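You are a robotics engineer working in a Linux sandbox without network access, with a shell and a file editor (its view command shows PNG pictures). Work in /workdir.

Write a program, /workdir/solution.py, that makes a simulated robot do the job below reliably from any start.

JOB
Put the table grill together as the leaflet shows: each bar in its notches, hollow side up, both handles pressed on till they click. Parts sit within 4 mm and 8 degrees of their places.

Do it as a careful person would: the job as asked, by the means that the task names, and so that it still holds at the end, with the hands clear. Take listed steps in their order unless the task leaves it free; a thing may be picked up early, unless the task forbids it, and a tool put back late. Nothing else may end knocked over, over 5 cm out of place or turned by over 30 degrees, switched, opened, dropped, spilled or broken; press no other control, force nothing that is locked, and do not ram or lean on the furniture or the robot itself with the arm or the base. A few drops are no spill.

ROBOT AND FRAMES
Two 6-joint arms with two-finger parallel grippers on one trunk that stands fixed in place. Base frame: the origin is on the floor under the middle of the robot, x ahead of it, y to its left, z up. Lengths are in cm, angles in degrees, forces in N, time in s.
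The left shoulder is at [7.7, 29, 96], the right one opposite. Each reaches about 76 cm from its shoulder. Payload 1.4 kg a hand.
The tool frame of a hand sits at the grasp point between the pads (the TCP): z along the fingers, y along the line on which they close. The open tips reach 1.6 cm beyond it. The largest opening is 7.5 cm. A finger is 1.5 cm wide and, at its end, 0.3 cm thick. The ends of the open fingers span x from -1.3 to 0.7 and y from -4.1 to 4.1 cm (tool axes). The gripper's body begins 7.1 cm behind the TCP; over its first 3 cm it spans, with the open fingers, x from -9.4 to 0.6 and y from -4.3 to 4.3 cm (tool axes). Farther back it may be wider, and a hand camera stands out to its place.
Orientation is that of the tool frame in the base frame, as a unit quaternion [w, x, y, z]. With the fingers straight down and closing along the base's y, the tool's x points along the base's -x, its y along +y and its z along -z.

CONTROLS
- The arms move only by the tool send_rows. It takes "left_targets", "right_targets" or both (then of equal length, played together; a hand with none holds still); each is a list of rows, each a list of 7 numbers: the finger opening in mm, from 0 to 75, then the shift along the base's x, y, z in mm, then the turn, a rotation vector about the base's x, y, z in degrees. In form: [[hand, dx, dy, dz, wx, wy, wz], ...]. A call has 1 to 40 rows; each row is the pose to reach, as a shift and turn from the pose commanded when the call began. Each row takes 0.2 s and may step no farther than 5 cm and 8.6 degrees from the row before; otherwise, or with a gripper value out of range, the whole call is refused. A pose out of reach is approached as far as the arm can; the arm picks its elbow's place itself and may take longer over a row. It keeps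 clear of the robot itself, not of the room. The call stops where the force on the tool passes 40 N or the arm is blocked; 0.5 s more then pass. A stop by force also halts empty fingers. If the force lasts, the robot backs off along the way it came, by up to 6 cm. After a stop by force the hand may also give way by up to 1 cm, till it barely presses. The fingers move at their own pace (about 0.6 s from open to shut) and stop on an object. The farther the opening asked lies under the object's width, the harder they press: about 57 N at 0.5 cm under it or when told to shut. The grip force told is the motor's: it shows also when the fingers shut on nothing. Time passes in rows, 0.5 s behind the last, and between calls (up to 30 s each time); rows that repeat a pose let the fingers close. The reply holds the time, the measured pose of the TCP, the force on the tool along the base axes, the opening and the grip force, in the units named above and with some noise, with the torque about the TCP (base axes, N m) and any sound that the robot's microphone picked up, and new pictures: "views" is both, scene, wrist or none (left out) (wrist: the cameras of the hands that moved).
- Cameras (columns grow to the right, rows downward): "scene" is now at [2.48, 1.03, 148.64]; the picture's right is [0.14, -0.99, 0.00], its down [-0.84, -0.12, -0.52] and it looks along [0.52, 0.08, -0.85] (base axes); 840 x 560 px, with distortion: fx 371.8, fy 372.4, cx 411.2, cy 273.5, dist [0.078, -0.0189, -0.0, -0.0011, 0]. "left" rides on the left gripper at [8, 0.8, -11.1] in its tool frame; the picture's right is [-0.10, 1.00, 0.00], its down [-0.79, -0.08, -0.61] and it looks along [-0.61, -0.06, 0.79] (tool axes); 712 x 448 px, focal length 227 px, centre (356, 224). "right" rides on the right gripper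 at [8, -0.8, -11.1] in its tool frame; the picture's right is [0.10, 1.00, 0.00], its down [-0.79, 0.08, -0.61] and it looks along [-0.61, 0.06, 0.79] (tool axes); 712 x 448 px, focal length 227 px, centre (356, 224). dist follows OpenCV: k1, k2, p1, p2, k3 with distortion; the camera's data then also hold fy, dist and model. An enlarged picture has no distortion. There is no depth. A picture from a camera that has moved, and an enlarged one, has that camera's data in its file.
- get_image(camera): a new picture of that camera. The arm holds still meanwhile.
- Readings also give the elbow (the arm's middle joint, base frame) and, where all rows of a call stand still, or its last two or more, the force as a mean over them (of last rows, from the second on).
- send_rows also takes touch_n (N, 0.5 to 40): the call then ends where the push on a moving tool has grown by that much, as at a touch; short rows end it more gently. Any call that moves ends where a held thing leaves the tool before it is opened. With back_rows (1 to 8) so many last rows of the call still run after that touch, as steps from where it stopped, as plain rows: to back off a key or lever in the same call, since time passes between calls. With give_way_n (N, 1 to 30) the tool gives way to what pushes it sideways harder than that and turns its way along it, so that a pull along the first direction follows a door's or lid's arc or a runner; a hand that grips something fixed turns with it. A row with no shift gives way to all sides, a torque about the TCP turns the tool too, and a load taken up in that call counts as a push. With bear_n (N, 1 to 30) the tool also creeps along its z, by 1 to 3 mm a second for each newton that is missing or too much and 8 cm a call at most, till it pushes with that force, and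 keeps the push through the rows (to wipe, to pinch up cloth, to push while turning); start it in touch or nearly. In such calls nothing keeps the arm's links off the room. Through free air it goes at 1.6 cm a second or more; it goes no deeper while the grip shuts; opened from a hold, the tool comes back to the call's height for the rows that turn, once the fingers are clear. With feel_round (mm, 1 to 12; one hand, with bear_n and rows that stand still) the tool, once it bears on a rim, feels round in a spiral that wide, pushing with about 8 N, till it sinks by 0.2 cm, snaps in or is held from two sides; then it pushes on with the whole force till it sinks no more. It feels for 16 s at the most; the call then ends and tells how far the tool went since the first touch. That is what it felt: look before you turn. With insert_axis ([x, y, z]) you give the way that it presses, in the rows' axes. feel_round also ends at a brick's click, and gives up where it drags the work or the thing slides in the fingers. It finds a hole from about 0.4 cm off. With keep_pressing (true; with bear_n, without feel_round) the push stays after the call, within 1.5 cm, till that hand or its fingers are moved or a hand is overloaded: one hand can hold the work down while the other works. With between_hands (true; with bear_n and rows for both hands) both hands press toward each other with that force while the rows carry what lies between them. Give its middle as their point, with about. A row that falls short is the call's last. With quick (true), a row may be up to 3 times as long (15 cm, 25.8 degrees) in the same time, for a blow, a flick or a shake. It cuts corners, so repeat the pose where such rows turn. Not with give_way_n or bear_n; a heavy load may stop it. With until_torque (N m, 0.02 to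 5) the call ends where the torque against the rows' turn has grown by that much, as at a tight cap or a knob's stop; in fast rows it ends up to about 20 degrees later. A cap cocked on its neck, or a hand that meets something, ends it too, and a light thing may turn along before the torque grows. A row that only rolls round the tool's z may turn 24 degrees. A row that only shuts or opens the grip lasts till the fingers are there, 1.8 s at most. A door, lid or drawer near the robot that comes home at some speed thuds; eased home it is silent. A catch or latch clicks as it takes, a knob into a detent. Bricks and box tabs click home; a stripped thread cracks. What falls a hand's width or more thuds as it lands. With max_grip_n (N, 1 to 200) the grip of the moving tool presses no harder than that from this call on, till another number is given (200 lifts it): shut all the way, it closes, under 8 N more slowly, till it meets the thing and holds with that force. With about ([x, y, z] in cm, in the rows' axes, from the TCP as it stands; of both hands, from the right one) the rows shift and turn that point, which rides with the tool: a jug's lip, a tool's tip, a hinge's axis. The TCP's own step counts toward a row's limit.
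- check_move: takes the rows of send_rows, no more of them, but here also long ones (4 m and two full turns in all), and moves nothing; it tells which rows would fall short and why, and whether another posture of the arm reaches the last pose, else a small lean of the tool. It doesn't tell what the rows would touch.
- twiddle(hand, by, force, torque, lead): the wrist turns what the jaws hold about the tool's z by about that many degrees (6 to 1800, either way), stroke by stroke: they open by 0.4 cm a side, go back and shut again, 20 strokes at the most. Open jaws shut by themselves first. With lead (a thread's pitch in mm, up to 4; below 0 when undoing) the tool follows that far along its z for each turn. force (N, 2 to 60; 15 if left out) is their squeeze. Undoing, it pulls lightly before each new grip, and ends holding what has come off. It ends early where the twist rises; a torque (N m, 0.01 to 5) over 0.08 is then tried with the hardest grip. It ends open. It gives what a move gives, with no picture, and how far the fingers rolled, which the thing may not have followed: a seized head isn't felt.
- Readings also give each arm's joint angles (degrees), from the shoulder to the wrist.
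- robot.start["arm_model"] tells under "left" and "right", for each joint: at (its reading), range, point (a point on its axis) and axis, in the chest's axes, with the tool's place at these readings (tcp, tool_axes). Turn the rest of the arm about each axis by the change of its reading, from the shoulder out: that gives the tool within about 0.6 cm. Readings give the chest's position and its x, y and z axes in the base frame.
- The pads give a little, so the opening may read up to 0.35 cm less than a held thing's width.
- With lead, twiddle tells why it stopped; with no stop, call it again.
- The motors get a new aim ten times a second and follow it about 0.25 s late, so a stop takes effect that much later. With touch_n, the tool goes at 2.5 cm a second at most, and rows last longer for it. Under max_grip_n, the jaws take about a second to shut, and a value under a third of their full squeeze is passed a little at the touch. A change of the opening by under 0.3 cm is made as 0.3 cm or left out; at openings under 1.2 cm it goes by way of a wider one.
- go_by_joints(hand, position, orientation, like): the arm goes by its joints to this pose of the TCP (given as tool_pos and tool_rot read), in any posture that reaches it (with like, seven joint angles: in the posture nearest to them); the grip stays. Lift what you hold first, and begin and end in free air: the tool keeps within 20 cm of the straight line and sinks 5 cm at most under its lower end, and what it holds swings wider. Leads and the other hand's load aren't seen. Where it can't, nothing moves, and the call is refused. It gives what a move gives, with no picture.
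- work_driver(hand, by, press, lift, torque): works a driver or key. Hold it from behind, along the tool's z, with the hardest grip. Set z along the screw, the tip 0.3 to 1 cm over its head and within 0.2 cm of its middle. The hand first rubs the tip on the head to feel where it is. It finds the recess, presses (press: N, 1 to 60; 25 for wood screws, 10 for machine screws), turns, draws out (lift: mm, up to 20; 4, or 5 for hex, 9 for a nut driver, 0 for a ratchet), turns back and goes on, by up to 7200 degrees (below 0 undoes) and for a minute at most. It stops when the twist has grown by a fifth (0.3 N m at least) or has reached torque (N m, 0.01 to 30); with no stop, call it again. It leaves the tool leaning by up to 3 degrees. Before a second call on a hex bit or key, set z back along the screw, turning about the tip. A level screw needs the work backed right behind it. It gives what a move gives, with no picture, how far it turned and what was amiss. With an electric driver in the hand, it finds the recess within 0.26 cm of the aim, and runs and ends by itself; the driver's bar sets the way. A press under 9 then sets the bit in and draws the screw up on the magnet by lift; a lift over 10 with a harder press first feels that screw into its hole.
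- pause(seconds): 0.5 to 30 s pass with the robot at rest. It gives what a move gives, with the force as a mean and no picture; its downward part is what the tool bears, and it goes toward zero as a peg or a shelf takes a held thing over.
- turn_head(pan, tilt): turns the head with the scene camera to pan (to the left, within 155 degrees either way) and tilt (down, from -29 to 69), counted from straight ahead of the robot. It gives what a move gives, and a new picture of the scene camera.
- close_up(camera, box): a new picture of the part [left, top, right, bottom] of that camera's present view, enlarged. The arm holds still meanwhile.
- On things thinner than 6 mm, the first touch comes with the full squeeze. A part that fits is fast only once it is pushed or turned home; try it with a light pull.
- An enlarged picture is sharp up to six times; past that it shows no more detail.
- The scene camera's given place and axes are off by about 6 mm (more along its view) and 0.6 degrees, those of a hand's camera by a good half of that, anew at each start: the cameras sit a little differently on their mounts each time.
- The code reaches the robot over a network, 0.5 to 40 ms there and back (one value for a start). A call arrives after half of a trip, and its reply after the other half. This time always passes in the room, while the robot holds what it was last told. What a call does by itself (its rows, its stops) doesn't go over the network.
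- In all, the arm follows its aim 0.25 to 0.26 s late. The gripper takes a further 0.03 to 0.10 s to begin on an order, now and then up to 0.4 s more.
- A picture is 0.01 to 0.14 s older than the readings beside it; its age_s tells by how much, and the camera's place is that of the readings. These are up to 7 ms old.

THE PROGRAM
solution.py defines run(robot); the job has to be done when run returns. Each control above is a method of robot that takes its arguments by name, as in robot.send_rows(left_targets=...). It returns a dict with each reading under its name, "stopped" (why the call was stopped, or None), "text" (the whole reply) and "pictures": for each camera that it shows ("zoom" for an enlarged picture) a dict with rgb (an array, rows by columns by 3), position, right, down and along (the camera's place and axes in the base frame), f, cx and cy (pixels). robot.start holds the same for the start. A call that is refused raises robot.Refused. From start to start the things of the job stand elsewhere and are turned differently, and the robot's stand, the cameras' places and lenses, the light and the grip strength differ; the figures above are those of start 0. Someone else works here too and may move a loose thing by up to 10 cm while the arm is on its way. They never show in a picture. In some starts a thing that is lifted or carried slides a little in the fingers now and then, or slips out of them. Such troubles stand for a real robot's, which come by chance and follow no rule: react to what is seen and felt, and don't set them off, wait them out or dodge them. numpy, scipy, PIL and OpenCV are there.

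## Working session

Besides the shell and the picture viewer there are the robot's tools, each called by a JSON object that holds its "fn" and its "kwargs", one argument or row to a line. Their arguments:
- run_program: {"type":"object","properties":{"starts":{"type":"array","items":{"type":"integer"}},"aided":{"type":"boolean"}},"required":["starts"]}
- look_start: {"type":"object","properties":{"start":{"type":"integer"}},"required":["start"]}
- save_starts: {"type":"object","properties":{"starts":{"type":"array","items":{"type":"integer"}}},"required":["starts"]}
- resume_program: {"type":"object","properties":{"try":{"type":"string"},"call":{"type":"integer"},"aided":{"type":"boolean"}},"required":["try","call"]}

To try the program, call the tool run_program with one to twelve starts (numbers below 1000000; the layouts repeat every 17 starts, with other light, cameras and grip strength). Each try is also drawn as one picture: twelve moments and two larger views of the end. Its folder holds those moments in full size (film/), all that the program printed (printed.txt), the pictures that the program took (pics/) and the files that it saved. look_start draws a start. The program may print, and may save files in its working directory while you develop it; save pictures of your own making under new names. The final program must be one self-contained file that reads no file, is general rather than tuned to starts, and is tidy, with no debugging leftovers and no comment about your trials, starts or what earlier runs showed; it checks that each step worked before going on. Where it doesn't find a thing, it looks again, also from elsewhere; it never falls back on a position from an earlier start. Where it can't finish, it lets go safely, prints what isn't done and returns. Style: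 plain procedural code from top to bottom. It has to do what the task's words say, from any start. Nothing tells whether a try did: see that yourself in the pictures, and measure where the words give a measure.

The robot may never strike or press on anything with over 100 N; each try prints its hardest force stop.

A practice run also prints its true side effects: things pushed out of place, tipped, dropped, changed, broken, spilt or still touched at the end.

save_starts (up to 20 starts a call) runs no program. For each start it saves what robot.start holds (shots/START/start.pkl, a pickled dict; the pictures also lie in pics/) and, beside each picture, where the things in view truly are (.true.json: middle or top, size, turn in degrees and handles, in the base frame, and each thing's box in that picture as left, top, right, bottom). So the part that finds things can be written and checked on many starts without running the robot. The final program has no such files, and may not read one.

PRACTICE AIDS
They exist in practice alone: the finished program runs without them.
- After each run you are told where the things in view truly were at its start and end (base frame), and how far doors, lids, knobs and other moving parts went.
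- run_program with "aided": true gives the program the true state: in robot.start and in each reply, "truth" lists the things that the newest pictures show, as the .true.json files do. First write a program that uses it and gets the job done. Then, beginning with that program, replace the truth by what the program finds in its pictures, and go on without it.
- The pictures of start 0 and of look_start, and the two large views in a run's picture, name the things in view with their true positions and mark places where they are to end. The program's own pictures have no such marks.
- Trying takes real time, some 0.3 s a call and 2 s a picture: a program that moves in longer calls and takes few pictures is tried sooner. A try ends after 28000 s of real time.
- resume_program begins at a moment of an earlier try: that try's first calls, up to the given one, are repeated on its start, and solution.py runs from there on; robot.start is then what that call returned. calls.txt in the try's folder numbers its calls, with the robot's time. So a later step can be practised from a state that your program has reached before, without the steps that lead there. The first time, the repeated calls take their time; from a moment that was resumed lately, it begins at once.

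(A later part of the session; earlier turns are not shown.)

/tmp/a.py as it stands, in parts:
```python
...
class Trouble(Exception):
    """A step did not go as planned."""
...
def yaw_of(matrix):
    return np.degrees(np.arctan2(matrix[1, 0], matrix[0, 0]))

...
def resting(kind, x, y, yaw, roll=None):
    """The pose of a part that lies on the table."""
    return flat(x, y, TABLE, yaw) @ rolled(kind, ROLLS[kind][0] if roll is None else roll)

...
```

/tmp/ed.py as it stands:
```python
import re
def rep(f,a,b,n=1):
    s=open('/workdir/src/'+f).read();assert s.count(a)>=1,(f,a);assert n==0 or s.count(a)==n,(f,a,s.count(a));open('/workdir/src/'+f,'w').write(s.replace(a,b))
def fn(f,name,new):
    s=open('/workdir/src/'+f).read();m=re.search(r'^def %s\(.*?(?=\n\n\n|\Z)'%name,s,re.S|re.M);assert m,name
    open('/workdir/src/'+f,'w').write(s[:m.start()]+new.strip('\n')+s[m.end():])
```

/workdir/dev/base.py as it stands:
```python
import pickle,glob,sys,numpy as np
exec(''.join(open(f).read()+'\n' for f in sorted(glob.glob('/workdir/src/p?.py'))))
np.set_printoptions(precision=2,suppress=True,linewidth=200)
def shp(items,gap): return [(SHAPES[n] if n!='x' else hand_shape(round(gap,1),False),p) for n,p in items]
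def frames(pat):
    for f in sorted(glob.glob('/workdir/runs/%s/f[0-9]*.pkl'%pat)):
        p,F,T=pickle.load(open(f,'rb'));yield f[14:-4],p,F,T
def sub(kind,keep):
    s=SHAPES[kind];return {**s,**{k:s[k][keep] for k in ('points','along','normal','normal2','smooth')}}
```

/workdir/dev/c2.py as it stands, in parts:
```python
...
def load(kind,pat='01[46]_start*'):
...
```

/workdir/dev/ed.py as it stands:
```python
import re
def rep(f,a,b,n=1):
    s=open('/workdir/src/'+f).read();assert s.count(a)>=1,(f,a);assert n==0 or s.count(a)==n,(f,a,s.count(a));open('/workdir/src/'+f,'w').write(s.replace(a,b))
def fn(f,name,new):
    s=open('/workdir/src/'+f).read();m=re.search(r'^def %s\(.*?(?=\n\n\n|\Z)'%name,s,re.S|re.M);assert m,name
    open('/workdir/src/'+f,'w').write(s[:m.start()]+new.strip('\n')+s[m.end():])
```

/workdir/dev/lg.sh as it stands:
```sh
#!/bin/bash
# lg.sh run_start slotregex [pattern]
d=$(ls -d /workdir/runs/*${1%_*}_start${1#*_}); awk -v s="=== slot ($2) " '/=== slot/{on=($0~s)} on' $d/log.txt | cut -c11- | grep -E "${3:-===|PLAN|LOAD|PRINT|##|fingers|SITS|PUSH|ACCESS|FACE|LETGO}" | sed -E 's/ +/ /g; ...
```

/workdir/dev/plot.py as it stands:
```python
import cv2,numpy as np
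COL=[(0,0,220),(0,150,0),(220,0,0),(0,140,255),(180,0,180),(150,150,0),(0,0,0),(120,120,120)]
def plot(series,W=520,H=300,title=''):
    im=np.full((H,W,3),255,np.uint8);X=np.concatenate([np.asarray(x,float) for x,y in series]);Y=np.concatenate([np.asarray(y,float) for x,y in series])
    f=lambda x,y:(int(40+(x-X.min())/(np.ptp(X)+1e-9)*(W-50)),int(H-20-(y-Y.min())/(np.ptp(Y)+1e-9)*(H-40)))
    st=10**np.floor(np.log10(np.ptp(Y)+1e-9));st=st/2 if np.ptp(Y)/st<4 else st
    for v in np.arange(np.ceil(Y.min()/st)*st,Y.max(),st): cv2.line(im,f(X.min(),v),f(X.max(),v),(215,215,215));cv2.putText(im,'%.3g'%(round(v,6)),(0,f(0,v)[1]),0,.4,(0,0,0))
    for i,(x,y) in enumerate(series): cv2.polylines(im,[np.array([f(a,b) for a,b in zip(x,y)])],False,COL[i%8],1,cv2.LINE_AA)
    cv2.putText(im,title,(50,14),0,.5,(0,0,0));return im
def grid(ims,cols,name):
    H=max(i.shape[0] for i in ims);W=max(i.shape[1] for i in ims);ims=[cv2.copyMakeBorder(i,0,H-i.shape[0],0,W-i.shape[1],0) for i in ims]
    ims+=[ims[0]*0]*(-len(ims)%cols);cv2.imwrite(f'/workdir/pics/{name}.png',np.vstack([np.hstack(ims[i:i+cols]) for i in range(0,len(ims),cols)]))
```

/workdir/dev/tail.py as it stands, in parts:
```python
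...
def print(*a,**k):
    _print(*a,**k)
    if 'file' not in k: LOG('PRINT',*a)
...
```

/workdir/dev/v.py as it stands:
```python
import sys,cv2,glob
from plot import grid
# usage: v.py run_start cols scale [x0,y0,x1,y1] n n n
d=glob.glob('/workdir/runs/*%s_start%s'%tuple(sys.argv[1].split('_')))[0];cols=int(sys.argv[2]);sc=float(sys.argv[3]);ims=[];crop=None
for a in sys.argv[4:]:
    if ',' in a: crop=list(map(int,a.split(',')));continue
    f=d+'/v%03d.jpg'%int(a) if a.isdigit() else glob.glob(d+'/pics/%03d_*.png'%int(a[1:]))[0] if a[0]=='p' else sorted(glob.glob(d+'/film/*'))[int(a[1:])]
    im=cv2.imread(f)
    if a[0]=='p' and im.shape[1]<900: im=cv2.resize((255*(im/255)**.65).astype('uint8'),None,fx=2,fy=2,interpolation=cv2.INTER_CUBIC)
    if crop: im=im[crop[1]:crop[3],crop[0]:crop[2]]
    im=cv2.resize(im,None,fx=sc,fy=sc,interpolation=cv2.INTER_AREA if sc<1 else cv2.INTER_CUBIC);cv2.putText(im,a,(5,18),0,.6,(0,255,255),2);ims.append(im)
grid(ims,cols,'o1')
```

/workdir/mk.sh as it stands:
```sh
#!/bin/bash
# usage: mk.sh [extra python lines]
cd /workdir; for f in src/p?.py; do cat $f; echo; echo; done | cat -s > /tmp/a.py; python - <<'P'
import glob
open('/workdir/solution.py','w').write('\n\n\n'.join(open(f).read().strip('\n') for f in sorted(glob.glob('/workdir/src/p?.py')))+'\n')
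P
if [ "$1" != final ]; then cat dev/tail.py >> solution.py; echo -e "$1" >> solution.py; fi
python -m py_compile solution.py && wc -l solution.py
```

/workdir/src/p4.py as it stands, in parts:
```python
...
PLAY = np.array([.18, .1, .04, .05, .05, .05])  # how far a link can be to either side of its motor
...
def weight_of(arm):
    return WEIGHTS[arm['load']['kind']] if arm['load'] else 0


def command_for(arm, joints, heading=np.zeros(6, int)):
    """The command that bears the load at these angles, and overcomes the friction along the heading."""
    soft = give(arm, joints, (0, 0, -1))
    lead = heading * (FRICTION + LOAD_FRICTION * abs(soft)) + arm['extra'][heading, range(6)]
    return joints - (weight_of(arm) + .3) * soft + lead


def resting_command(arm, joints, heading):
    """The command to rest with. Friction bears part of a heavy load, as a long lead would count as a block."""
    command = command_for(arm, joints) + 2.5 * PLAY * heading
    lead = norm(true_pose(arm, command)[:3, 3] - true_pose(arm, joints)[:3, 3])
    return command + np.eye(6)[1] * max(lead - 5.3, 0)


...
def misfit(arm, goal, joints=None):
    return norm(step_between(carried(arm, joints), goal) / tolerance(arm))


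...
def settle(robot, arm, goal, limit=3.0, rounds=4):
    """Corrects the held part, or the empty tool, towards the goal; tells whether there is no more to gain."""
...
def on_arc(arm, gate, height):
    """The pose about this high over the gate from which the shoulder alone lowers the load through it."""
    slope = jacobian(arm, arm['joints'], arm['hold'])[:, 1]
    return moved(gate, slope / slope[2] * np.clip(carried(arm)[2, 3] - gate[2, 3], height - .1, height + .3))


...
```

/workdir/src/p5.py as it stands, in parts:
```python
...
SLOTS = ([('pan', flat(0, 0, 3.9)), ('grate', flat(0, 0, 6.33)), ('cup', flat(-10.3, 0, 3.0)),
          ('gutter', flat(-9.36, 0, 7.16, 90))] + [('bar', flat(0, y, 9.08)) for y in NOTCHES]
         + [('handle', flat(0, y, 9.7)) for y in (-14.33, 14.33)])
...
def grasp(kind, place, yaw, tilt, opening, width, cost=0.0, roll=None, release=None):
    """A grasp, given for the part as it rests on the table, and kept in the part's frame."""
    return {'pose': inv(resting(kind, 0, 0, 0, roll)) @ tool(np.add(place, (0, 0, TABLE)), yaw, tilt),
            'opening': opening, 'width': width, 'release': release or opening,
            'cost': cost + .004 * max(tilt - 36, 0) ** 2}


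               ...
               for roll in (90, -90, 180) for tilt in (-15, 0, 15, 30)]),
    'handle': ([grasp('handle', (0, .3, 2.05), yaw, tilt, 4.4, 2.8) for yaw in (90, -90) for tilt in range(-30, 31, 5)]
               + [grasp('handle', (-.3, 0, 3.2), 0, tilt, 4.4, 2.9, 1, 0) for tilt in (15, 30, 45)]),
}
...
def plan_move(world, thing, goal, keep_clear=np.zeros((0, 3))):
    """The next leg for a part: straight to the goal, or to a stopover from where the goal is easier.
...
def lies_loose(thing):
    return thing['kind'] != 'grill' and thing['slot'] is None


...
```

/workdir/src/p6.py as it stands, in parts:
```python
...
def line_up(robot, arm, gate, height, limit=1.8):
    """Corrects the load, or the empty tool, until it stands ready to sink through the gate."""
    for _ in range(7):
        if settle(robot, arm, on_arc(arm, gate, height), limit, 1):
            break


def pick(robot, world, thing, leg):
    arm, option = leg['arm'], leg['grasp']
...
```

View /workdir/pics/o1.png

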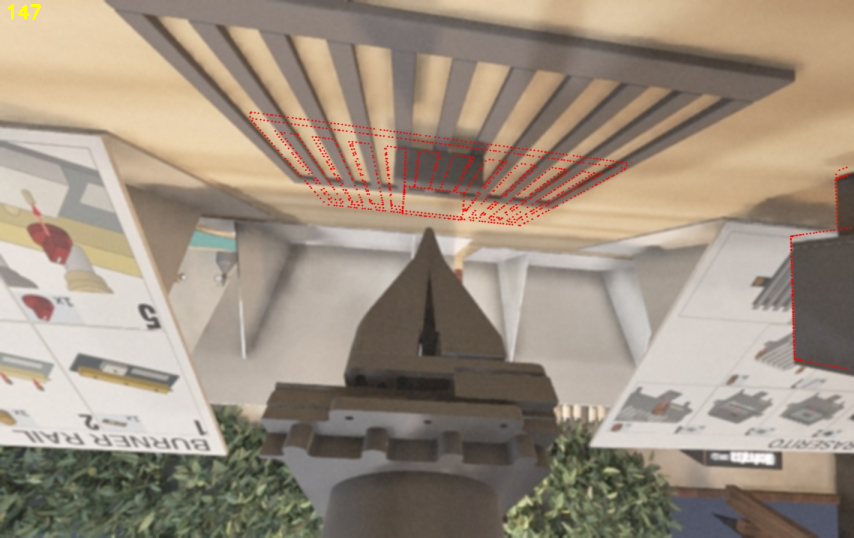

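```bash
cd /workdir && python - <<'E'
exec(open('/workdir/dev/ed.py').read())
fn('p4.py','resting_command','''def resting_command(arm, joints, heading):
    """The command to rest with. Friction bears part of a heavy load, as a long lead would count as a block."""
    neutral, sinking = command_for(arm, joints), command_for(arm, joints, np.array([0, 1, 1, 1, 0, 0]))
    return neutral + .5 * (weight_of(arm) > 3) * (sinking - neutral) + 2.5 * PLAY * heading
''')
rep('p6.py','''        if settle(robot, arm, on_arc(arm, gate, height), limit, 1):
            break
''','''        if settle(robot, arm, on_arc(arm, gate, height), limit, 1):
            break
    if arm['load'] and misfit(arm, on_arc(arm, gate, height)) > 14:
        raise Trouble('the %s cannot be lined up with its place' % arm['load']['kind'])
''')
rep('p5.py',"""               + [grasp('handle', (-.3, 0, 3.2), 0,""","""               + [grasp('handle', (.6 * k, 0, 2.05), 90 + 90 * k, tilt, 6.4, 4.65, 4)
                  for k in (1, -1) for tilt in (20, 32, 44)]
               + [grasp('handle', (-.3, 0, 3.2), 0,""")
E
./mk.sh; cat > dev/t2.py <<'E'
exec(open('/workdir/dev/base.py').read())
W=pickle.load(open('/workdir/runs/028_start27/w614.pkl','rb'));t=[t for t in W['things'] if t['kind']=='handle' and lies_loose(t)][0]
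G=W['things'][0]['pose']
for pl in (t['pose'],*[resting('handle',x,y,yaw) for x,y in ((67,16),(72,18),(60,-30),(68,-30)) for yaw in (0,45,90,135)]):
    t['pose']=pl;L=plan_move(W,t,G@SLOTS[11][1]);print(pl[:2,3],round(yaw_of(pl)),'%.1f'%L['cost'],L.get('grasp',{}).get('width'),L.get('stopover'),end=' | ')
E
python dev/t2.py
```

```text
1637 solution.py
[66.77 13.41] 79 inf 2.8 False | [67.   15.98] 0 inf 2.8 False | [67.02 15.98] 45 inf 2.8 False | [67.02 16.  ] 90 inf 2.8 False | [67.02 16.02] 135 7.4 4.65 True | [72.   17.98] 0 inf 2.8 False | [72.02 17.98] 45 inf 2.8 False | [72.02 18.  ] 90 inf 2.8 False | [72.02 18.02] 135 inf 2.8 False | [ 60.   -30.02] 0 6.7 4.65 True | [ 60.02 -30.02] 45 2.6 2.8 True | [ 60.02 -30.  ] 90 2.6 2.8 True | [ 60.02 -29.98] 135 2.6 2.8 True | [ 68.   -30.02] 0 7.0 4.65 True | [ 68.02 -30.02] 45 7.4 4.65 True | [ 68.02 -30.  ] 90 7.1 2.8 True | [ 68.02 -29.98] 135 inf 2.8 False | 
```

```bash
cd /workdir && python - <<'E'
exec(open('/workdir/dev/ed.py').read())
rep('p5.py',"""    'handle': ([grasp('handle', (0, .3, 2.05), yaw, tilt, 4.4, 2.8) for yaw in (90, -90) for tilt in range(-30, 31, 5)]
""","""    'handle': ([grasp('handle', (0, .3, 2.05), yaw, tilt, 4.4, 2.8, 2 * (abs(tilt) > 30))
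                for yaw in (90, -90) for tilt in (-40, *range(-30, 31, 5), 38, 46)]
""")
E
./mk.sh; python dev/t2.py
```

```text
1638 solution.py
[66.77 13.41] 79 inf 2.8 False | [67.   15.98] 0 inf 2.8 False | [67.02 15.98] 45 5.3 2.8 True | [67.02 16.  ] 90 inf 2.8 False | [67.02 16.02] 135 7.4 4.65 True | [72.   17.98] 0 inf 2.8 False | [72.02 17.98] 45 inf 2.8 False | [72.02 18.  ] 90 12.0 2.8 True | [72.02 18.02] 135 inf 2.8 False | [ 60.   -30.02] 0 6.7 4.65 True | [ 60.02 -30.02] 45 2.6 2.8 True | [ 60.02 -30.  ] 90 2.6 2.8 True | [ 60.02 -29.98] 135 2.6 2.8 True | [ 68.   -30.02] 0 7.0 4.65 True | [ 68.02 -30.02] 45 7.4 4.65 True | [ 68.02 -30.  ] 90 4.7 2.8 True | [ 68.02 -29.98] 135 5.2 2.8 True | 
```

{"fn": "run_program", "kwargs": {
  "starts": [34,35,36,37,38,39,40,41,42]
}}

```text
start 34: the program ran to its end; ended at 847 s after 433 calls; force stops 0; side effects: none; picture: runs/030_start34/film.png
truly, at the start (base frame, cm): table grill middle [55.8, 4.5, 79.2], turned -89.0 degrees; ash pan middle [64.8, 32.4, 75.1], turned -94.0 degrees; coal grate middle [67.1, -30.3, 75.1], turned 149.0 degrees; grease cup middle [39.5, -35.7, 75.8], turned -177.0 degrees; grease gutter middle [33.0, 4.3, 74.8], turned -88.0 degrees; grill bar middle [41.5, 24.5, 75.0], turned -90.0 degrees; grill bar middle [41.2, 29.9, 75.0], turned -95.0 degrees; grill bar middle [42.1, 41.7, 75.0], turned -127.0 degrees; grill bar middle [41.1, -15.0, 75.0], turned -89.0 degrees; grill bar middle [41.3, -22.3, 75.0], turned -78.0 degrees; grill bar middle [41.1, -2.6, 75.0], turned -9.0 degrees; wooden handle middle [32.5, 18.7, 75.5], turned -87.0 degrees; wooden handle middle [39.5, 12.1, 75.5], turned 17.0 degrees; long mixer tube middle [40.0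, -42.0, 77.7], turned -90.0 degrees; short mixer tube middle [38.0, -50.0, 76.5], turned -90.0 degrees; long mixer tube middle [47.0, -47.0, 77.7], turned -90.0 degrees
truly, at the end (base frame, cm): table grill middle [55.8, 4.5, 79.2], turned -89.0 degrees; ash pan middle [58.3, 4.5, 79.0], turned -89.0 degrees; coal grate middle [58.3, 4.5, 81.5], turned -89.0 degrees; grease cup middle [47.9, 4.3, 78.8], turned -103.0 degrees; grease gutter middle [49.0, 4.4, 82.0], turned -89.0 degrees; grill bar middle [58.0, 6.3, 84.1], turned -89.0 degrees; grill bar middle [57.9, 9.9, 84.1], turned -89.0 degrees; grill bar middle [57.9, 13.5, 84.1], turned -89.0 degrees; grill bar middle [58.1, -0.9, 84.1], turned -89.0 degrees; grill bar middle [58.1, -4.5, 84.1], turned -89.0 degrees; grill bar middle [58.1, 2.7, 84.1], turned -89.0 degrees; wooden handle middle [58.1, 18.8, 83.7], turned 130.0 degrees; wooden handle middle [58.4, -9.8, 83.7], turned -89.0 degrees; brass jet middle [38.0, -58.0, 75.1], turned -90.0 degrees; brass jet middle [38.0, -64.0, 75.1], turned -90.0 degrees; short mixer tube middle [38.0, -50.0, 76.5], turned -90.0 degrees

start 35: the program ran to its end; ended at 602 s after 319 calls; force stops 0; side effects: tg bar4 is still touched; picture: runs/030_start35/film.png
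truly, at the start (base frame, cm): table grill middle [56.7, 10.3, 79.2], turned -88.0 degrees; ash pan middle [60.9, 40.4, 75.1], turned -85.0 degrees; coal grate middle [65.1, -22.0, 75.1], turned -68.0 degrees; grease cup middle [41.3, 2.7, 75.8], turned -82.0 degrees; grease gutter middle [34.6, 4.8, 74.8], turned -93.0 degrees; grill bar middle [42.5, 30.1, 75.0], turned -90.0 degrees; grill bar middle [43.2, 35.0, 75.0], turned -87.0 degrees; grill bar middle [42.4, 44.6, 75.0], turned 111.0 degrees; grill bar middle [42.2, -10.4, 75.0], turned -88.0 degrees; grill bar middle [40.2, -17.9, 75.0], turned -102.0 degrees; grill bar middle [43.5, -30.9, 75.0], turned 93.0 degrees; wooden handle middle [38.3, 22.1, 75.5], turned -87.0 degrees; wooden handle middle [40.8, 13.8, 75.5], turned 120.0 degrees; long mixer tube middle [40.0, -37.0, 77.7], turned -90.0 degrees; short mixer tube middle [38.0, -45.0, 76.5], turned -90.0 degrees
truly, at the end (base frame, cm): table grill middle [56.7, 10.3, 79.2], turned -88.0 degrees; ash pan middle [59.0, 10.4, 79.0], turned -88.0 degrees; coal grate middle [59.0, 10.5, 81.5], turned -88.0 degrees; grease cup middle [48.8, 10.1, 78.8], turned 14.0 degrees; grease gutter middle [49.8, 10.1, 82.0], turned -88.0 degrees; grill bar middle [42.5, 30.1, 75.0], turned -90.0 degrees; grill bar middle [43.2, 35.0, 75.0], turned -87.0 degrees; grill bar middle [42.4, 44.6, 75.0], turned 111.0 degrees; grill bar middle [42.2, -10.4, 75.0], turned -88.0 degrees; grill bar middle [40.9, -17.8, 75.2], turned 69.0 degrees; grill bar middle [59.3, 1.4, 84.1], turned 92.0 degrees; wooden handle middle [38.3, 22.1, 75.5], turned -87.0 degrees; wooden handle middle [40.8, 13.8, 75.5], turned 120.0 degrees; long mixer tube middle [40.0, -37.0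, 77.7], turned -90.0 degrees; long mixer tube middle [47.0, -42.0, 77.7], turned -90.0 degrees; short mixer tube middle [38.0, -45.0, 76.5], turned -90.0 degrees
the bar does not go down into its place
the left arm stopped in row 9 (left hand): the arm was blocked (hand on something outside); the commanded pose is now the measured one
the left arm stopped in row 8 (left hand): the arm was blocked (hand on something outside); the commanded pose is now the measured one
the left arm stopped in row 9 (left hand): the arm was blocked (hand on something outside); the commanded pose is now the measured one
the left arm stopped in row 8 (left hand): the arm was blocked (hand on something outside); the commanded pose is now the measured one
the left arm stopped in row 9 (left hand): the arm was blocked (hand on something outside); the commanded pose is now the measured one
the left arm stopped in row 8 (left hand): the arm was blocked (hand on something outside); the commanded pose is now the measured one
the left arm stopped in row 8 (left hand): the arm was blocked (hand on something outside); the commanded pose is now the measured one
the left arm stopped in row 9 (left hand): the arm was blocked (hand on something outside); the commanded pose is now the measured one
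not done: the bar of step 6 is not in its place
not done: the bar of step 7 is not in its place
not done: the bar of step 8 is not in its place
not done: the bar of step 9 is not in its place
not done: the bar of step 10 is not in its place
not done: the handle of step 11 is not in its place
not done: the handle of step 12 is not in its place

start 36: the program ran to its end; ended at 1023 s after 533 calls; force stops 0; side effects: none; picture: runs/030_start36/film.png
truly, at the start (base frame, cm): table grill middle [63.4, 4.5, 79.2], turned -91.0 degrees; ash pan middle [66.0, 37.4, 75.1], turned -75.0 degrees; coal grate middle [77.0, -26.0, 75.1], turned 119.0 degrees; grease cup middle [45.5, -6.2, 75.8], turned -111.0 degrees; grease gutter middle [39.1, -0.1, 74.8], turned -87.0 degrees; grill bar middle [44.9, 24.9, 75.0], turned -96.0 degrees; grill bar middle [46.5, 29.5, 75.0], turned -90.0 degrees; grill bar middle [49.5, 42.1, 75.0], turned -25.0 degrees; grill bar middle [46.3, -14.6, 75.0], turned -90.0 degrees; grill bar middle [53.8, -23.0, 75.0], turned -77.0 degrees; grill bar middle [48.8, -35.3, 75.0], turned -90.0 degrees; wooden handle middle [38.6, 35.1, 75.5], turned -180.0 degrees; wooden handle middle [45.6, 2.9, 75.5], turned -57.0 degrees; long mixer tube middle [45.0, -42.0, 77.7], turned -90.0 degrees
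truly, at the end (base frame, cm): table grill middle [63.4, 4.5, 79.2], turned -91.0 degrees; ash pan middle [65.6, 4.6, 79.0], turned -91.0 degrees; coal grate middle [65.8, 4.5, 81.5], turned 90.0 degrees; grease cup middle [55.5, 4.7, 78.8], turned -84.0 degrees; grease gutter middle [56.5, 4.7, 82.0], turned -90.0 degrees; grill bar middle [65.8, 6.3, 84.1], turned -91.0 degrees; grill bar middle [65.7, 9.9, 84.1], turned -91.0 degrees; grill bar middle [65.8, 13.5, 84.1], turned -91.0 degrees; grill bar middle [65.6, 2.7, 84.1], turned -91.0 degrees; grill bar middle [65.5, -4.5, 84.1], turned -91.0 degrees; grill bar middle [65.7, -0.9, 84.1], turned -91.0 degrees; wooden handle middle [66.0, 18.8, 83.7], turned 130.0 degrees; wooden handle middle [65.7, -9.8, 83.7], turned -120.0 degrees; brass jet middle [43.0, -58.0, 75.1], turned -90.0 degrees; brass jet middle [43.0, -64.0, 75.1], turned -90.0 degrees; short mixer tube middle [43.0, -50.0, 76.5], turned -90.0 degrees
the bar slipped out of the fingers

start 37: the program ran to its end; ended at 858 s after 453 calls; force stops 0; side effects: none; picture: runs/030_start37/film.png
truly, at the start (base frame, cm): table grill middle [60.0, -5.0, 79.2], turned -90.0 degrees; ash pan middle [66.7, 25.1, 75.1], turned -91.0 degrees; coal grate middle [69.5, -39.3, 75.1], turned -124.0 degrees; grease cup middle [43.7, -15.5, 75.8], turned -47.0 degrees; grease gutter middle [37.7, -8.2, 74.8], turned -92.0 degrees; grill bar middle [48.4, 14.7, 75.0], turned -91.0 degrees; grill bar middle [46.0, 21.6, 75.0], turned -79.0 degrees; grill bar middle [48.2, 33.4, 75.0], turned -122.0 degrees; grill bar middle [44.3, -24.2, 75.0], turned -87.0 degrees; grill bar middle [44.2, -29.5, 75.0], turned -86.0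 degrees; grill bar middle [45.8, -37.5, 75.0], turned -102.0 degrees; wooden handle middle [44.3, 8.2, 75.5], turned -150.0 degrees; wooden handle middle [43.6, -2.6, 75.5], turned 82.0 degrees; long mixer tube middle [45.0, -52.0, 77.7], turned -90.0 degrees; short mixer tube middle [43.0, -60.0, 76.5], turned -90.0 degrees; long mixer tube middle [52.0, -57.0, 77.7], turned -90.0 degrees
truly, at the end (base frame, cm): table grill middle [60.0, -5.0, 79.2], turned -90.0 degrees; ash pan middle [62.6, -5.0, 79.0], turned -90.0 degrees; coal grate middle [62.6, -4.9, 81.5], turned -90.0 degrees; grease cup middle [52.1, -5.1, 78.8], turned -38.0 degrees; grease gutter middle [53.3, -5.0, 82.0], turned -91.0 degrees; grill bar middle [62.3, -3.2, 84.1], turned -90.0 degrees; grill bar middle [62.3, 0.4, 84.1], turned -90.0 degrees; grill bar middle [62.5, 4.0, 84.1], turned -90.0 degrees; grill bar middle [62.3, -6.8, 84.1], turned -90.0 degrees; grill bar middle [62.3, -10.4, 84.1], turned -90.0 degrees; grill bar middle [62.3, -14.0, 84.1], turned -90.0 degrees; wooden handle middle [62.5, 9.3, 83.7], turned 134.0 degrees; wooden handle middle [62.5, -19.3, 83.7], turned -99.0 degrees; short mixer tube middle [43.0, -60.0, 76.5], turned -90.0 degrees; long mixer tube middle [45.0, -52.0, 77.7], turned -90.0 degrees; brass jet middle [43.0, -68.0, 75.1], turned -90.0 degrees
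the left arm stopped in row 20 (left hand): the arm was blocked; the commanded pose is now the measured one

start 38: the program ran to its end; ended at 999 s after 533 calls; force stops 0; side effects: none; picture: runs/030_start38/film.png
truly, at the start (base frame, cm): table grill middle [60.1, 15.0, 79.2], turned -87.0 degrees; ash pan middle [66.2, 51.2, 75.1], turned -102.0 degrees; coal grate middle [74.0, -18.7, 75.1], turned -157.0 degrees; grease cup middle [44.8, 3.4, 75.8], turned 11.0 degrees; grease gutter middle [37.7, 11.1, 74.8], turned -82.0 degrees; grill bar middle [49.9, 35.2, 75.0], turned -93.0 degrees; grill bar middle [44.5, 42.5, 75.0], turned -84.0 degrees; grill bar middle [43.7, 49.0, 75.0], turned 84.0 degrees; grill bar middle [45.4, -5.1, 75.0], turned -95.0 degrees; grill bar middle [46.2, -10.5, 75.0], turned -97.0 degrees; grill bar middle [46.8, -22.1, 75.0], turned 125.0 degrees; wooden handle middle [41.2, 26.6, 75.5], turned 120.0 degrees; wooden handle middle [36.2, 34.4, 75.5], turned 80.0 degrees; short mixer tube middle [43.0, -40.0, 76.5], turned -90.0 degrees; long mixer tube middle [45.0, -32.0, 77.7], turned -90.0 degrees; brass jet middle [43.0, -48.0, 75.1], turned -90.0 degrees
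truly, at the end (base frame, cm): table grill middle [60.1, 15.0, 79.2], turned -87.0 degrees; ash pan middle [62.5, 15.1, 79.0], turned -87.0 degrees; coal grate middle [62.6, 15.2, 81.5], turned -87.0 degrees; grease cup middle [52.2, 14.5, 78.8], turned 46.0 degrees; grease gutter middle [53.4, 14.4, 82.0], turned -87.0 degrees; grill bar middle [62.3, 16.9, 84.1], turned -87.0 degrees; grill bar middle [62.2, 20.5, 84.1], turned -87.0 degrees; grill bar middle [61.9, 24.1, 84.1], turned 93.0 degrees; grill bar middle [62.8, 9.7, 84.1], turned -87.0 degrees; grill bar middle [62.9, 6.1, 84.1], turned -87.0 degrees; grill bar middle [62.5, 13.3, 84.1], turned 93.0 degrees; wooden handle middle [63.4, 0.8, 83.7], turned -155.0 degrees; wooden handle middle [61.8, 29.4, 83.7], turned 134.0 degrees; brass jet middle [43.0, -60.0, 75.1], turned -90.0 degrees; brass jet middle [43.0, -54.0, 75.1], turned -90.0 degrees; brass jet middle [43.0, -48.0, 75.1], turned -90.0 degrees
the bar is no longer where it was
the bar slipped out of the fingers

start 39: the program ran to its end; ended at 1034 s after 528 calls; force stops 0; side effects: none; picture: runs/030_start39/film.png
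truly, at the start (base frame, cm): table grill middle [61.5, -0.8, 79.2], turned -89.0 degrees; ash pan middle [65.7, 32.8, 75.1], turned 84.0 degrees; coal grate middle [77.8, -32.0, 75.1], turned -116.0 degrees; grease cup middle [45.7, -30.1, 75.8], turned -177.0 degrees; grease gutter middle [36.5, -1.2, 74.8], turned -89.0 degrees; grill bar middle [45.7, 20.6, 75.0], turned -92.0 degrees; grill bar middle [47.5, 25.8, 75.0], turned -94.0 degrees; grill bar middle [44.5, 32.9, 75.0], turned 101.0 degrees; grill bar middle [46.8, -20.2, 75.0], turned -90.0 degrees; grill bar middle [47.7, -24.1, 75.0], turned -88.0 degrees; grill bar middle [56.7, -39.6, 75.0], turned -159.0 degrees; wooden handle middle [44.6, 4.2, 75.5], turned -19.0 degrees; wooden handle middle [45.5, -5.5, 75.5], turned -116.0 degrees; long mixer tube middle [45.0, -47.0, 77.7], turned -90.0 degrees; short mixer tube middle [43.0, -55.0, 76.5], turned -90.0 degrees; brass jet middle [43.0, -63.0, 75.1], turned -90.0 degrees
truly, at the end (base frame, cm): table grill middle [61.5, -0.8, 79.2], turned -89.0 degrees; ash pan middle [64.1, -0.7, 79.0], turned 91.0 degrees; coal grate middle [63.9, -0.7, 81.5], turned -89.0 degrees; grease cup middle [53.6, -1.0, 78.8], turned -115.0 degrees; grease gutter middle [54.6, -1.0, 82.0], turned -89.0 degrees; grill bar middle [63.6, 1.0, 84.1], turned -89.0 degrees; grill bar middle [63.7, 4.6, 84.1], turned -89.0 degrees; grill bar middle [63.6, 8.2, 84.1], turned 91.0 degrees; grill bar middle [63.9, -2.6, 84.1], turned -89.0 degrees; grill bar middle [63.9, -6.2, 84.1], turned -89.0 degrees; grill bar middle [63.8, -9.8, 84.1], turned -89.0 degrees; wooden handle middle [63.7, 13.5, 83.7], turned 102.0 degrees; wooden handle middle [64.1, -15.1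, 83.7], turned -107.0 degrees; short mixer tube middle [43.0, -55.0, 76.5], turned -90.0 degrees; brass jet middle [43.0, -63.0, 75.1], turned -90.0 degrees; long mixer tube middle [45.0, -47.0, 77.7], turned -90.0 degrees
the bar slipped out of the fingers

start 40: the program ran to its end; ended at 951 s after 480 calls; force stops 0; side effects: none; picture: runs/030_start40/film.png
truly, at the start (base frame, cm): table grill middle [58.3, 0.2, 79.2], turned -93.0 degrees; ash pan middle [63.7, 27.8, 75.1], turned -91.0 degrees; coal grate middle [78.3, -31.7, 75.1], turned 117.0 degrees; grease cup middle [60.5, -27.8, 75.8], turned 170.0 degrees; grease gutter middle [36.0, 1.9, 74.8], turned -89.0 degrees; grill bar middle [46.5, 19.5, 75.0], turned -90.0 degrees; grill bar middle [46.3, 24.5, 75.0], turned -89.0 degrees; grill bar middle [53.4, 40.8, 75.0], turned 80.0 degrees; grill bar middle [47.7, -19.9, 75.0], turned -96.0 degrees; grill bar middle [46.5, -24.5, 75.0], turned -90.0 degrees; grill bar middle [42.5, -36.6, 75.0], turned -124.0 degrees; wooden handle middle [42.5, -13.3, 75.5], turned 52.0 degrees; wooden handle middle [41.7, 13.5, 75.5], turned 169.0 degrees; long mixer tube middle [45.0, -47.0, 77.7], turned -90.0 degrees; short mixer tube middle [43.0, -55.0, 76.5], turned -90.0 degrees; brass jet middle [43.0, -63.0, 75.1], turned -90.0 degrees
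truly, at the end (base frame, cm): table grill middle [58.3, 0.2, 79.2], turned -93.0 degrees; ash pan middle [60.8, 0.0, 79.0], turned -93.0 degrees; coal grate middle [60.8, 0.1, 81.5], turned 87.0 degrees; grease cup middle [50.4, 0.5, 78.8], turned -178.0 degrees; grease gutter middle [51.6, 0.6, 82.0], turned -93.0 degrees; grill bar middle [60.8, 1.8, 84.1], turned -93.0 degrees; grill bar middle [60.9, 5.4, 84.1], turned -93.0 degrees; grill bar middle [61.0, 9.0, 84.1], turned 87.0 degrees; grill bar middle [60.5, -1.7, 84.1], turned -93.0 degrees; grill bar middle [60.4, -5.3, 84.1], turned -93.0 degrees; grill bar middle [60.2, -8.9, 84.1], turned -93.0 degrees; wooden handle middle [60.1, -14.2, 83.7], turned -92.0 degrees; wooden handle middle [61.5, 14.3, 83.7], turned 118.0 degrees; short mixer tube middle [43.0, -55.0, 76.5], turned -90.0 degrees; brass jet middle [43.0, -63.0, 75.1], turned -90.0 degrees; brass jet middle [43.0, -69.0, 75.1], turned -90.0 degrees

start 41: the program ran to its end; ended at 1018 s after 524 calls; force stops 0; side effects: none; picture: runs/030_start41/film.png
truly, at the start (base frame, cm): table grill middle [55.0, -5.0, 79.2], turned -90.0 degrees; ash pan middle [60.7, 23.8, 75.1], turned -90.0 degrees; coal grate middle [70.7, -40.5, 75.1], turned 163.0 degrees; grease cup middle [32.1, -21.3, 75.8], turned -99.0 degrees; grease gutter middle [34.0, -4.4, 74.8], turned -78.0 degrees; grill bar middle [39.5, 15.7, 75.0], turned -90.0 degrees; grill bar middle [39.6, 21.8, 75.0], turned -84.0 degrees; grill bar middle [37.2, 33.4, 75.0], turned -134.0 degrees; grill bar middle [47.3, -25.0, 75.0], turned -90.0 degrees; grill bar middle [47.2, -43.7, 75.0], turned 91.0 degrees; grill bar middle [42.6, -34.7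, 75.0], turned -100.0 degrees; wooden handle middle [35.1, 9.6, 75.5], turned -4.0 degrees; wooden handle middle [41.4, -3.3, 75.5], turned 176.0 degrees; long mixer tube middle [40.0, -52.0, 77.7], turned -90.0 degrees
truly, at the end (base frame, cm): table grill middle [55.0, -5.0, 79.2], turned -90.0 degrees; ash pan middle [57.5, -5.0, 79.0], turned -90.0 degrees; coal grate middle [57.4, -5.0, 81.5], turned 89.0 degrees; grease cup middle [47.2, -5.0, 78.8], turned 170.0 degrees; grease gutter middle [48.3, -5.0, 82.0], turned -90.0 degrees; grill bar middle [57.4, -3.2, 84.1], turned -90.0 degrees; grill bar middle [57.3, 0.4, 84.1], turned -90.0 degrees; grill bar middle [57.5, 4.0, 84.1], turned -90.0 degrees; grill bar middle [57.3, -6.8, 84.1], turned -90.0 degrees; grill bar middle [57.3, -14.0, 84.1], turned 90.0 degrees; grill bar middle [57.3, -10.4, 84.1], turned -90.0 degrees; wooden handle middle [57.5, 9.3, 83.7], turned 92.0 degrees; wooden handle middle [57.5, -19.3, 83.7], turned -118.0 degrees; short mixer tube middle [38.0, -60.0, 76.5], turned -90.0 degrees; long mixer tube middle [40.0, -52.0, 77.7], turned -90.0 degrees; brass jet middle [38.0, -68.0, 75.1], turned -90.0 degrees
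the grate slipped out of the fingers
the gutter is no longer where it was

start 42: the program ran to its end; ended at 900 s after 471 calls; force stops 0; side effects: none; picture: runs/030_start42/film.png
truly, at the start (base frame, cm): table grill middle [55.2, 10.4, 79.2], turned -89.0 degrees; ash pan middle [59.6, 41.7, 75.1], turned -94.0 degrees; coal grate middle [62.7, -24.3, 75.1], turned -71.0 degrees; grease cup middle [37.7, -30.8, 75.8], turned -175.0 degrees; grease gutter middle [36.6, 5.1, 74.8], turned -75.0 degrees; grill bar middle [41.5, 29.5, 75.0], turned -90.0 degrees; grill bar middle [41.5, 34.5, 75.0], turned -90.0 degrees; grill bar middle [36.3, 47.3, 75.0], turned 1.0 degrees; grill bar middle [40.1, -9.6, 75.0], turned -89.0 degrees; grill bar middle [40.9, -15.8, 75.0], turned -90.0 degrees; grill bar middle [41.5, -19.5, 75.0], turned -90.0 degrees; wooden handle middle [36.8, 20.4, 75.5], turned -168.0 degrees; wooden handle middle [42.7, 41.2, 75.5], turned -139.0 degrees; short mixer tube middle [38.0, -45.0, 76.5], turned -90.0 degrees; long mixer tube middle [40.0, -37.0, 77.7], turned -90.0 degrees; brass jet middle [38.0, -53.0, 75.1], turned -90.0 degrees
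truly, at the end (base frame, cm): table grill middle [55.2, 10.4, 79.2], turned -89.0 degrees; ash pan middle [57.7, 10.4, 79.0], turned -89.0 degrees; coal grate middle [57.6, 10.4, 81.5], turned -88.0 degrees; grease cup middle [47.4, 10.1, 78.8], turned -101.0 degrees; grease gutter middle [48.2, 10.2, 82.0], turned -89.0 degrees; grill bar middle [57.4, 12.2, 84.1], turned -89.0 degrees; grill bar middle [57.3, 15.8, 84.1], turned -89.0 degrees; grill bar middle [57.4, 19.4, 84.1], turned -89.0 degrees; grill bar middle [57.5, 8.6, 84.1], turned -89.0 degrees; grill bar middle [57.6, 5.0, 84.1], turned -89.0 degrees; grill bar middle [57.6, 1.4, 84.1], turned -89.0 degrees; wooden handle middle [57.9, -3.9, 83.7], turned -113.0 degrees; wooden handle middle [57.4, 24.7, 83.7], turned 133.0 degrees; brass jet middle [38.0, -59.0, 75.1], turned -90.0 degrees; brass jet middle [38.0, -65.0, 75.1], turned -90.0 degrees; brass jet middle [38.0, -53.0, 75.1], turned -90.0 degrees
```

```bash
cd /workdir && dev/lg.sh 030_35 '4|5' 'PLAN|LOAD|PRINT|fingers|SITS|LOWER|LETGO|===|INSP|travel' | cut -c1-140 | head -60
```

```text
=== slot 4 bar call 181
 INSPECT 182 bar [43.96 -30.95 73.89] roll 0 -> 1 None 1:216 4:200 -159:5 -179:-16 -103:-34 110:-62
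PLAN bar 5.6 right (40.4 -30.3 76.9 y3 t44 l1) (56.5 2.2 86.1 y2 t44 l0) 
 travel (38.4 -30.3 81.9 y3 t44 l1) [0.19 -0.05 0.11 -0.15 -0.34 -0.09] q [-1. -1. 157. -24. 87. -2.] L13.8:2.0
 fingers 0 0.1 57.0
 LOAD 193 est [-16.75 -40.77 2.73] tilt 2 slid 0.1 0
 travel (56.5 2.2 89.4 y2 t44 l0) [-0.1 0.02 0.05 0.11 0.05 0.25] q [39. 49. 62. 29. 116. 29.] L13.5:1.1 L15.0:2.0
 LOAD 196 est [-0.2 -9.06 11.8 ] tilt 1 slid 0.1 0
 LOAD 198 est [0.07 -8.92 11.31] tilt 1 slid 0.0 0
 LOWER True bar [0. 0.] [-0.23 -0.12 0.23 -1.06 2.04 -0.1 ]
 LETGO bar [59.76 1.3 83.31]
 fingers 1.3 1.29 0.0
 SITS True 204 bar est [-0.2 -9.01 9.06] tilt 0 0.69 0.69 0.71
 travel (21.7 -59.0 101.0 y-64 t11 l2) [0.06 -0.1 0.01 -0.29 -0.17 0.07] q [-65. 10. 85. 70. 90. 0.] L14.5:2.0
=== slot 5 bar call 212
 INSPECT 213 bar [40.66 -17.93 73.89] roll 0 -> -0 None -1:237 -0:231 97:9 -78:2 94:-19 -89:-52
PLAN bar 1.2 left (38.7 -17.5 76.3 y-12 t38 l0) (57.9 5.0 85.5 y2 t38 l0) 
 travel (36.7 -17.1 81.3 y-12 t38 l0) [0.02 -0.06 0.07 -0.13 0.04 -0.17] q [63. 56. 63. 35. 120. 45.] L14.5:2.0
 fingers 0 1.73 57.1
 LOAD 234 est [-18.35 -30.26 -0.08] tilt 7 slid 0.0 0
 travel (56.1 4.9 88.5 y2 t37 l0) [-0.02 -0.84 1.24 -0.91 -1.54 -0.73] q [30. 48. 65. 37. 110. 27.] L13.5:0.6 L15.0:2.0
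 LOAD 237 est [0.29 -3.99 12.46] tilt 6 slid 1.3 8
 LOAD 242 est [-0.24 -5.86 11.46] tilt 2 slid 0.3 1
 LOWER False bar [0. 0.] [0.08 0.22 1.66 1.18 -2.18 -0.27]
 LOAD 254 est [-0.16 -5.28 10.96] tilt 2 slid 0.1 0
 LOWER False bar [-0.22 0. ] [-0.16 0.27 1.61 0.78 -1.28 -0.31]
 LOAD 271 est [0.04 -5.06 10.82] tilt 1 slid 0.1 1
 LOWER False bar [0.22 0. ] [0.11 0.35 1.61 -0.61 -0.84 -0.24]
 LOAD 283 est [0.07 -5.29 11.24] tilt 3 slid 0.1 2
 LOWER False bar [0. 0.22] [0.07 0.34 1.68 -0.5 -2.22 -0.36]
 LOAD 293 est [0.24 -5.31 11.07] tilt 2 slid 0.1 1
 LOWER False bar [0. -0.22] [0.35 0.28 1.77 -0.19 -1.87 0.33]
PRINT the bar does not go down into its place
 travel (40.8 -21.2 76.8 y-19 t25 l7) [2.65 -3.75 -0.1 2.21 2.04 -0.5 ] q [61. 78. 27. 57. 113. 37.] L13.5:0.9 L15.0:2.0
PRINT the left arm stopped in row 9 (left hand): the arm was blocked (hand on something outside); the commanded pose is now the measured one
 travel (40.8 -21.2 76.8 y-19 t25 l7) [2.84 -4.21 0.91 1.39 0.28 -0.86] q [61. 80. 25. 59. 112. 38.] L4.5:1.2 L6.0:2.0
PRINT the left arm stopped in row 8 (left hand): the arm was blocked (hand on something outside); the commanded pose is now the measured one
 travel (40.8 -21.2 76.8 y-19 t25 l7) [2.58 -5.88 0.88 -1.95 -0.35 -0.58] q [60. 79. 26. 61. 113. 36.] L4.5:1.2 L6.0:2.0
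PRINT the left arm stopped in row 9 (left hand): the arm was blocked (hand on something outside); the commanded pose is now the measured one
 travel (40.8 -21.2 76.8 y-19 t25 l7) [3.35 -4.66 0.69 0.66 -1.79 0.06] q [60. 79. 25. 60. 111. 37.] L4.5:1.2 L6.0:2.0
PRINT the left arm stopped in row 8 (left hand): the arm was blocked (hand on something outside); the commanded pose is now the measured one
 travel (40.8 -21.2 76.8 y-19 t25 l7) [2.68 -5.38 0.9 -0.69 -0.66 -0.41] q [60. 79. 26. 60. 112. 36.] L4.5:1.2 L6.0:2.0
PRINT the left arm stopped in row 9 (left hand): the arm was blocked (hand on something outside); the commanded pose is now the measured one
 travel (40.8 -21.2 76.8 y-19 t25 l7) [3.07 -4.87 0.91 0.79 -1.99 -0.11] q [60. 79. 26. 59. 110. 37.] L4.5:1.2 L6.0:2.0
PRINT the left arm stopped in row 8 (left hand): the arm was blocked (hand on something outside); the commanded pose is now the measured one
 travel (40.8 -21.2 76.8 y-19 t25 l7) [3.14 -4.91 0.91 0.4 -1.66 -0.05] q [60. 79. 26. 59. 111. 37.] L4.5:1.2 L6.0:2.0
PRINT the left arm stopped in row 8 (left hand): the arm was blocked (hand on something outside); the commanded pose is now the measured one
 travel (40.8 -21.2 76.8 y-19 t25 l7) [3.11 -4.77 0.83 0.26 -1. 0.3 ] q [60. 79. 26. 59. 111. 36.] L4.5:1.2 L6.0:2.0
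PRINT the left arm stopped in row 9 (left hand): the arm was blocked (hand on something outside); the commanded pose is now the measured one
PRINT not done: the bar of step 6 is not in its place
PRINT not done: the bar of step 7 is not in its place
PRINT not done: the bar of step 8 is not in its place
PRINT not done: the bar of step 9 is not in its place
PRINT not done: the bar of step 10 is not in its place
PRINT not done: the handle of step 11 is not in its place
PRINT not done: the handle of step 12 is not in its place
```

```bash
cd /workdir && dev/lg.sh 030_35 '5' 'v2[123][0-9] fit|glide|locate|fingers|LOAD' | cut -c1-125 | head -38; cd dev; python v.py 030_35 3 0.36 216 218 234 237 242 254
```

```text
 v217 fit grill 13 0.60 2010 [0.11 -0.02 0.32 -0.23 -0.13 -0.05]
 locate [-0.12 0.05 -0.36 0.23 0.13 0.05] err [-0.42 0.23 0.44 -0.37 -0.99 -0.36 0.49 -0.04 -0.15]
 v217 fit bar 1 0.16 422 [0.04 -0.3 -0.01 -0.04 0.02 -6. ]
 v217 fit bar 1 0.53 322 [1.24 -3.61 -0.02 -0.01 0.01 -6.24]
 v217 fit bar 1 0.61 269 [1.56 -3.76 -0.44 2.85 5.2 -7.64]
 glide [3.45 -3.26 -2.67] left [-0.05 0.14 -0.23] want [-3.16 19.13 -32.36 11.89 -7.91 -9.55] short [-0.04 0.31 -0.23 0.33 -0
 glide [0.31 -0.5 -0.04] left [0.56 -0.97 1.03] want [0. 7.46 -15.03 7.52 0. -0.3 ] short [0. 3.87 -9.56 3.37 0. 0.11]
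 v220 fit grill 13 0.70 1582 [-0.08 0.14 -0.29 0.01 -0.13 -0.03]
 locate [0.07 -0.13 0.27 -0.01 0.13 0.03] err [-0.38 -0.2 0.76 -0.14 -1.06 -0.23 0.67 -0.19 -0.12]
 v220 fit bar 1 0.54 389 [-0.01 -0.06 -0.05 -0.29 -0.3 -0. ]
 v220 fit bar 1 0.71 341 [1.15 -0.44 -0.12 -0.34 -0.52 0.15]
 v220 fit bar 1 0.73 338 [1.38 -0.56 -0.15 -1.66 -1.33 0.54]
 glide [1.82 -1.66 0.32] left [1.85 -1.68 2.5 ] want [-0.59 7.85 -15.06 1.86 0.22 -0.68] short [-0.57 4.04 -12.04 1.9 0.4 -0.
 glide [2. -1.93 2.54] left [2.03 -1.93 2.65] want [-0.57 3.03 -9.83 0. 0.41 -0.44] short [-0.6 3.82 -11.72 1.25 0.41 -0.23]
 glide [2.04 -1.94 2.65] left [1.98 -1.91 2.59] want [-0.6 2.68 -9.37 0. 0.41 -0.24] short [-0.57 2.64 -9.18 0.02 0.51 0.16]
 glide [1.98 -1.91 2.59] left [1.99 -1.92 2.6 ] want [-0.57 2.63 -9.16 0. 0.51 0.16] short [-0.56 3.11 -10.17 0.59 0.51 -0.04
 glide [1.99 -1.92 2.59] left [1.94 -1.88 2.55] want [-0.56 2.58 -9.08 0. 0.51 0. ] short [-0.51 2.13 -8.06 -0.51 0.62 -0. ]
 glide [1.94 -1.87 2.55] left [1.97 -1.92 2.6 ] want [-0.51 2.58 -8.99 0. 0.62 0. ] short [-0.49 3.09 -10.1 0.58 0.71 0. ]
 glide [1.98 -1.92 2.59] left [1.97 -1.9 2.57] want [-0.49 2.58 -9.04 0. 0.72 0. ] short [-0.47 2.58 -9. 0. 0.82 -0. ]
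 glide [0.11 -0.18 0.61] left [0.21 -0.18 0.34] want [0. -0.6 0. 0. 0. 0. ] short [-0.08 0.39 -1.44 0.51 0. 0. ]
 glide [1.82 -1.47 0.2 ] left [1.44 -1.76 0.35] want [-0.54 5.61 -10.36 0. 0.84 0. ] short [-0.17 4.09 -7.53 -1.73 0.56 -0. ]
 glide [1.36 -1.62 0.35] left [1.4 -1.73 0.49] want [-0.18 6.54 -12.7 1.41 0.53 0. ] short [-0.16 5.54 -10.88 0.14 0.52 -0. ]
 fingers 0 1.73 57.1
 glide [-0. 0. 2.5] left [0.74 -1.59 2.12] want [0. -2.71 0. 2.27 0. 0. ] short [-0.01 -0.15 -3.26 -0.47 -0.51 0. ]
 glide [0.74 -1.59 2.12] left [0.68 -0.99 1.82] want [0. -1.71 0. -2.45 -0.48 -0.07] short [-0.01 0.04 -3.22 0.59 0.23 0.33]
 v234 fit grill 12 0.78 1138 [0.42 0.01 0.06 0.02 -0.24 0.46]
 locate [-0.49 -0.11 -0.1 -0.02 0.24 -0.46] err [-0.2 -0.15 0.83 -0.22 -1.37 -0.42 0.4 -0.17 -0.12]
 v234 fit bar 1 0.46 270 [-0.16 0.07 -0.31 0.4 -1.34 0.7 ]
 v234 fit bar 1 0.40 282 [-0.27 0.06 -0.58 0.9 -4.24 0.62]
 LOAD 234 est [-18.35 -30.26 -0.08] tilt 7 slid 0.0 0
 v237 fit grill 6 0.76 3154 [-0.55 -0.56 0.02 -0.08 0.17 -0.45]
 locate [0.56 0.67 0.02 0.08 -0.17 0.45] err [-0.53 0.14 0.49 -0.28 -1.18 -0.39 0.69 0.23 -0.04]
 v237 fit bar 1 0.48 278 [0.02 0.06 -0.28 0.53 -2.19 0.9 ]
 v237 fit bar 1 0.53 333 [-0.13 0.08 -1.01 4.81 -5.58 -2.13]
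 LOAD 237 est [0.29 -3.99 12.46] tilt 6 slid 1.3 8
 glide [-0.19 -1.44 -1.11] left [-0.12 -0.58 0.58] want [1.93 7.04 -11.82 9.22 2.03 1.12] short [0.15 -0.39 -0.7 0.64 -1.25 0
 glide [-0.06 -0.61 0.18] left [-0.17 -0.03 -0.17] want [0. -0.29 0. -0.31 -1.73 0. ] short [0. 0.08 0. 0.3 -0.36 0. ]
 glide [-0.15 -0.04 -0.08] left [0.36 -0.2 0.17] want [0. 0. 0. 0.29 -0.35 0. ] short [0. 0. 0. -0.99 0.06 0. ][ WARN:0@0.011] global loadsave.cpp:275 findDecoder imread_('/workdir/runs/030_start35/v216.jpg'): can't open/read file: check file path/integrity
Traceback (most recent call last):
  File "/workdir/dev/v.py", line 11, in <module>
    im=cv2.resize(im,None,fx=sc,fy=sc,interpolation=cv2.INTER_AREA if sc<1 else cv2.INTER_CUBIC);cv2.putText(im,a,(5,18),0,.6,(0,255,255),2);ims.append(im)
cv2.error: OpenCV(4.12.0) /io/opencv/modules/imgproc/src/resize.cpp:4208: error: (-215:Assertion failed) !ssize.empty() in function 'resize'
```

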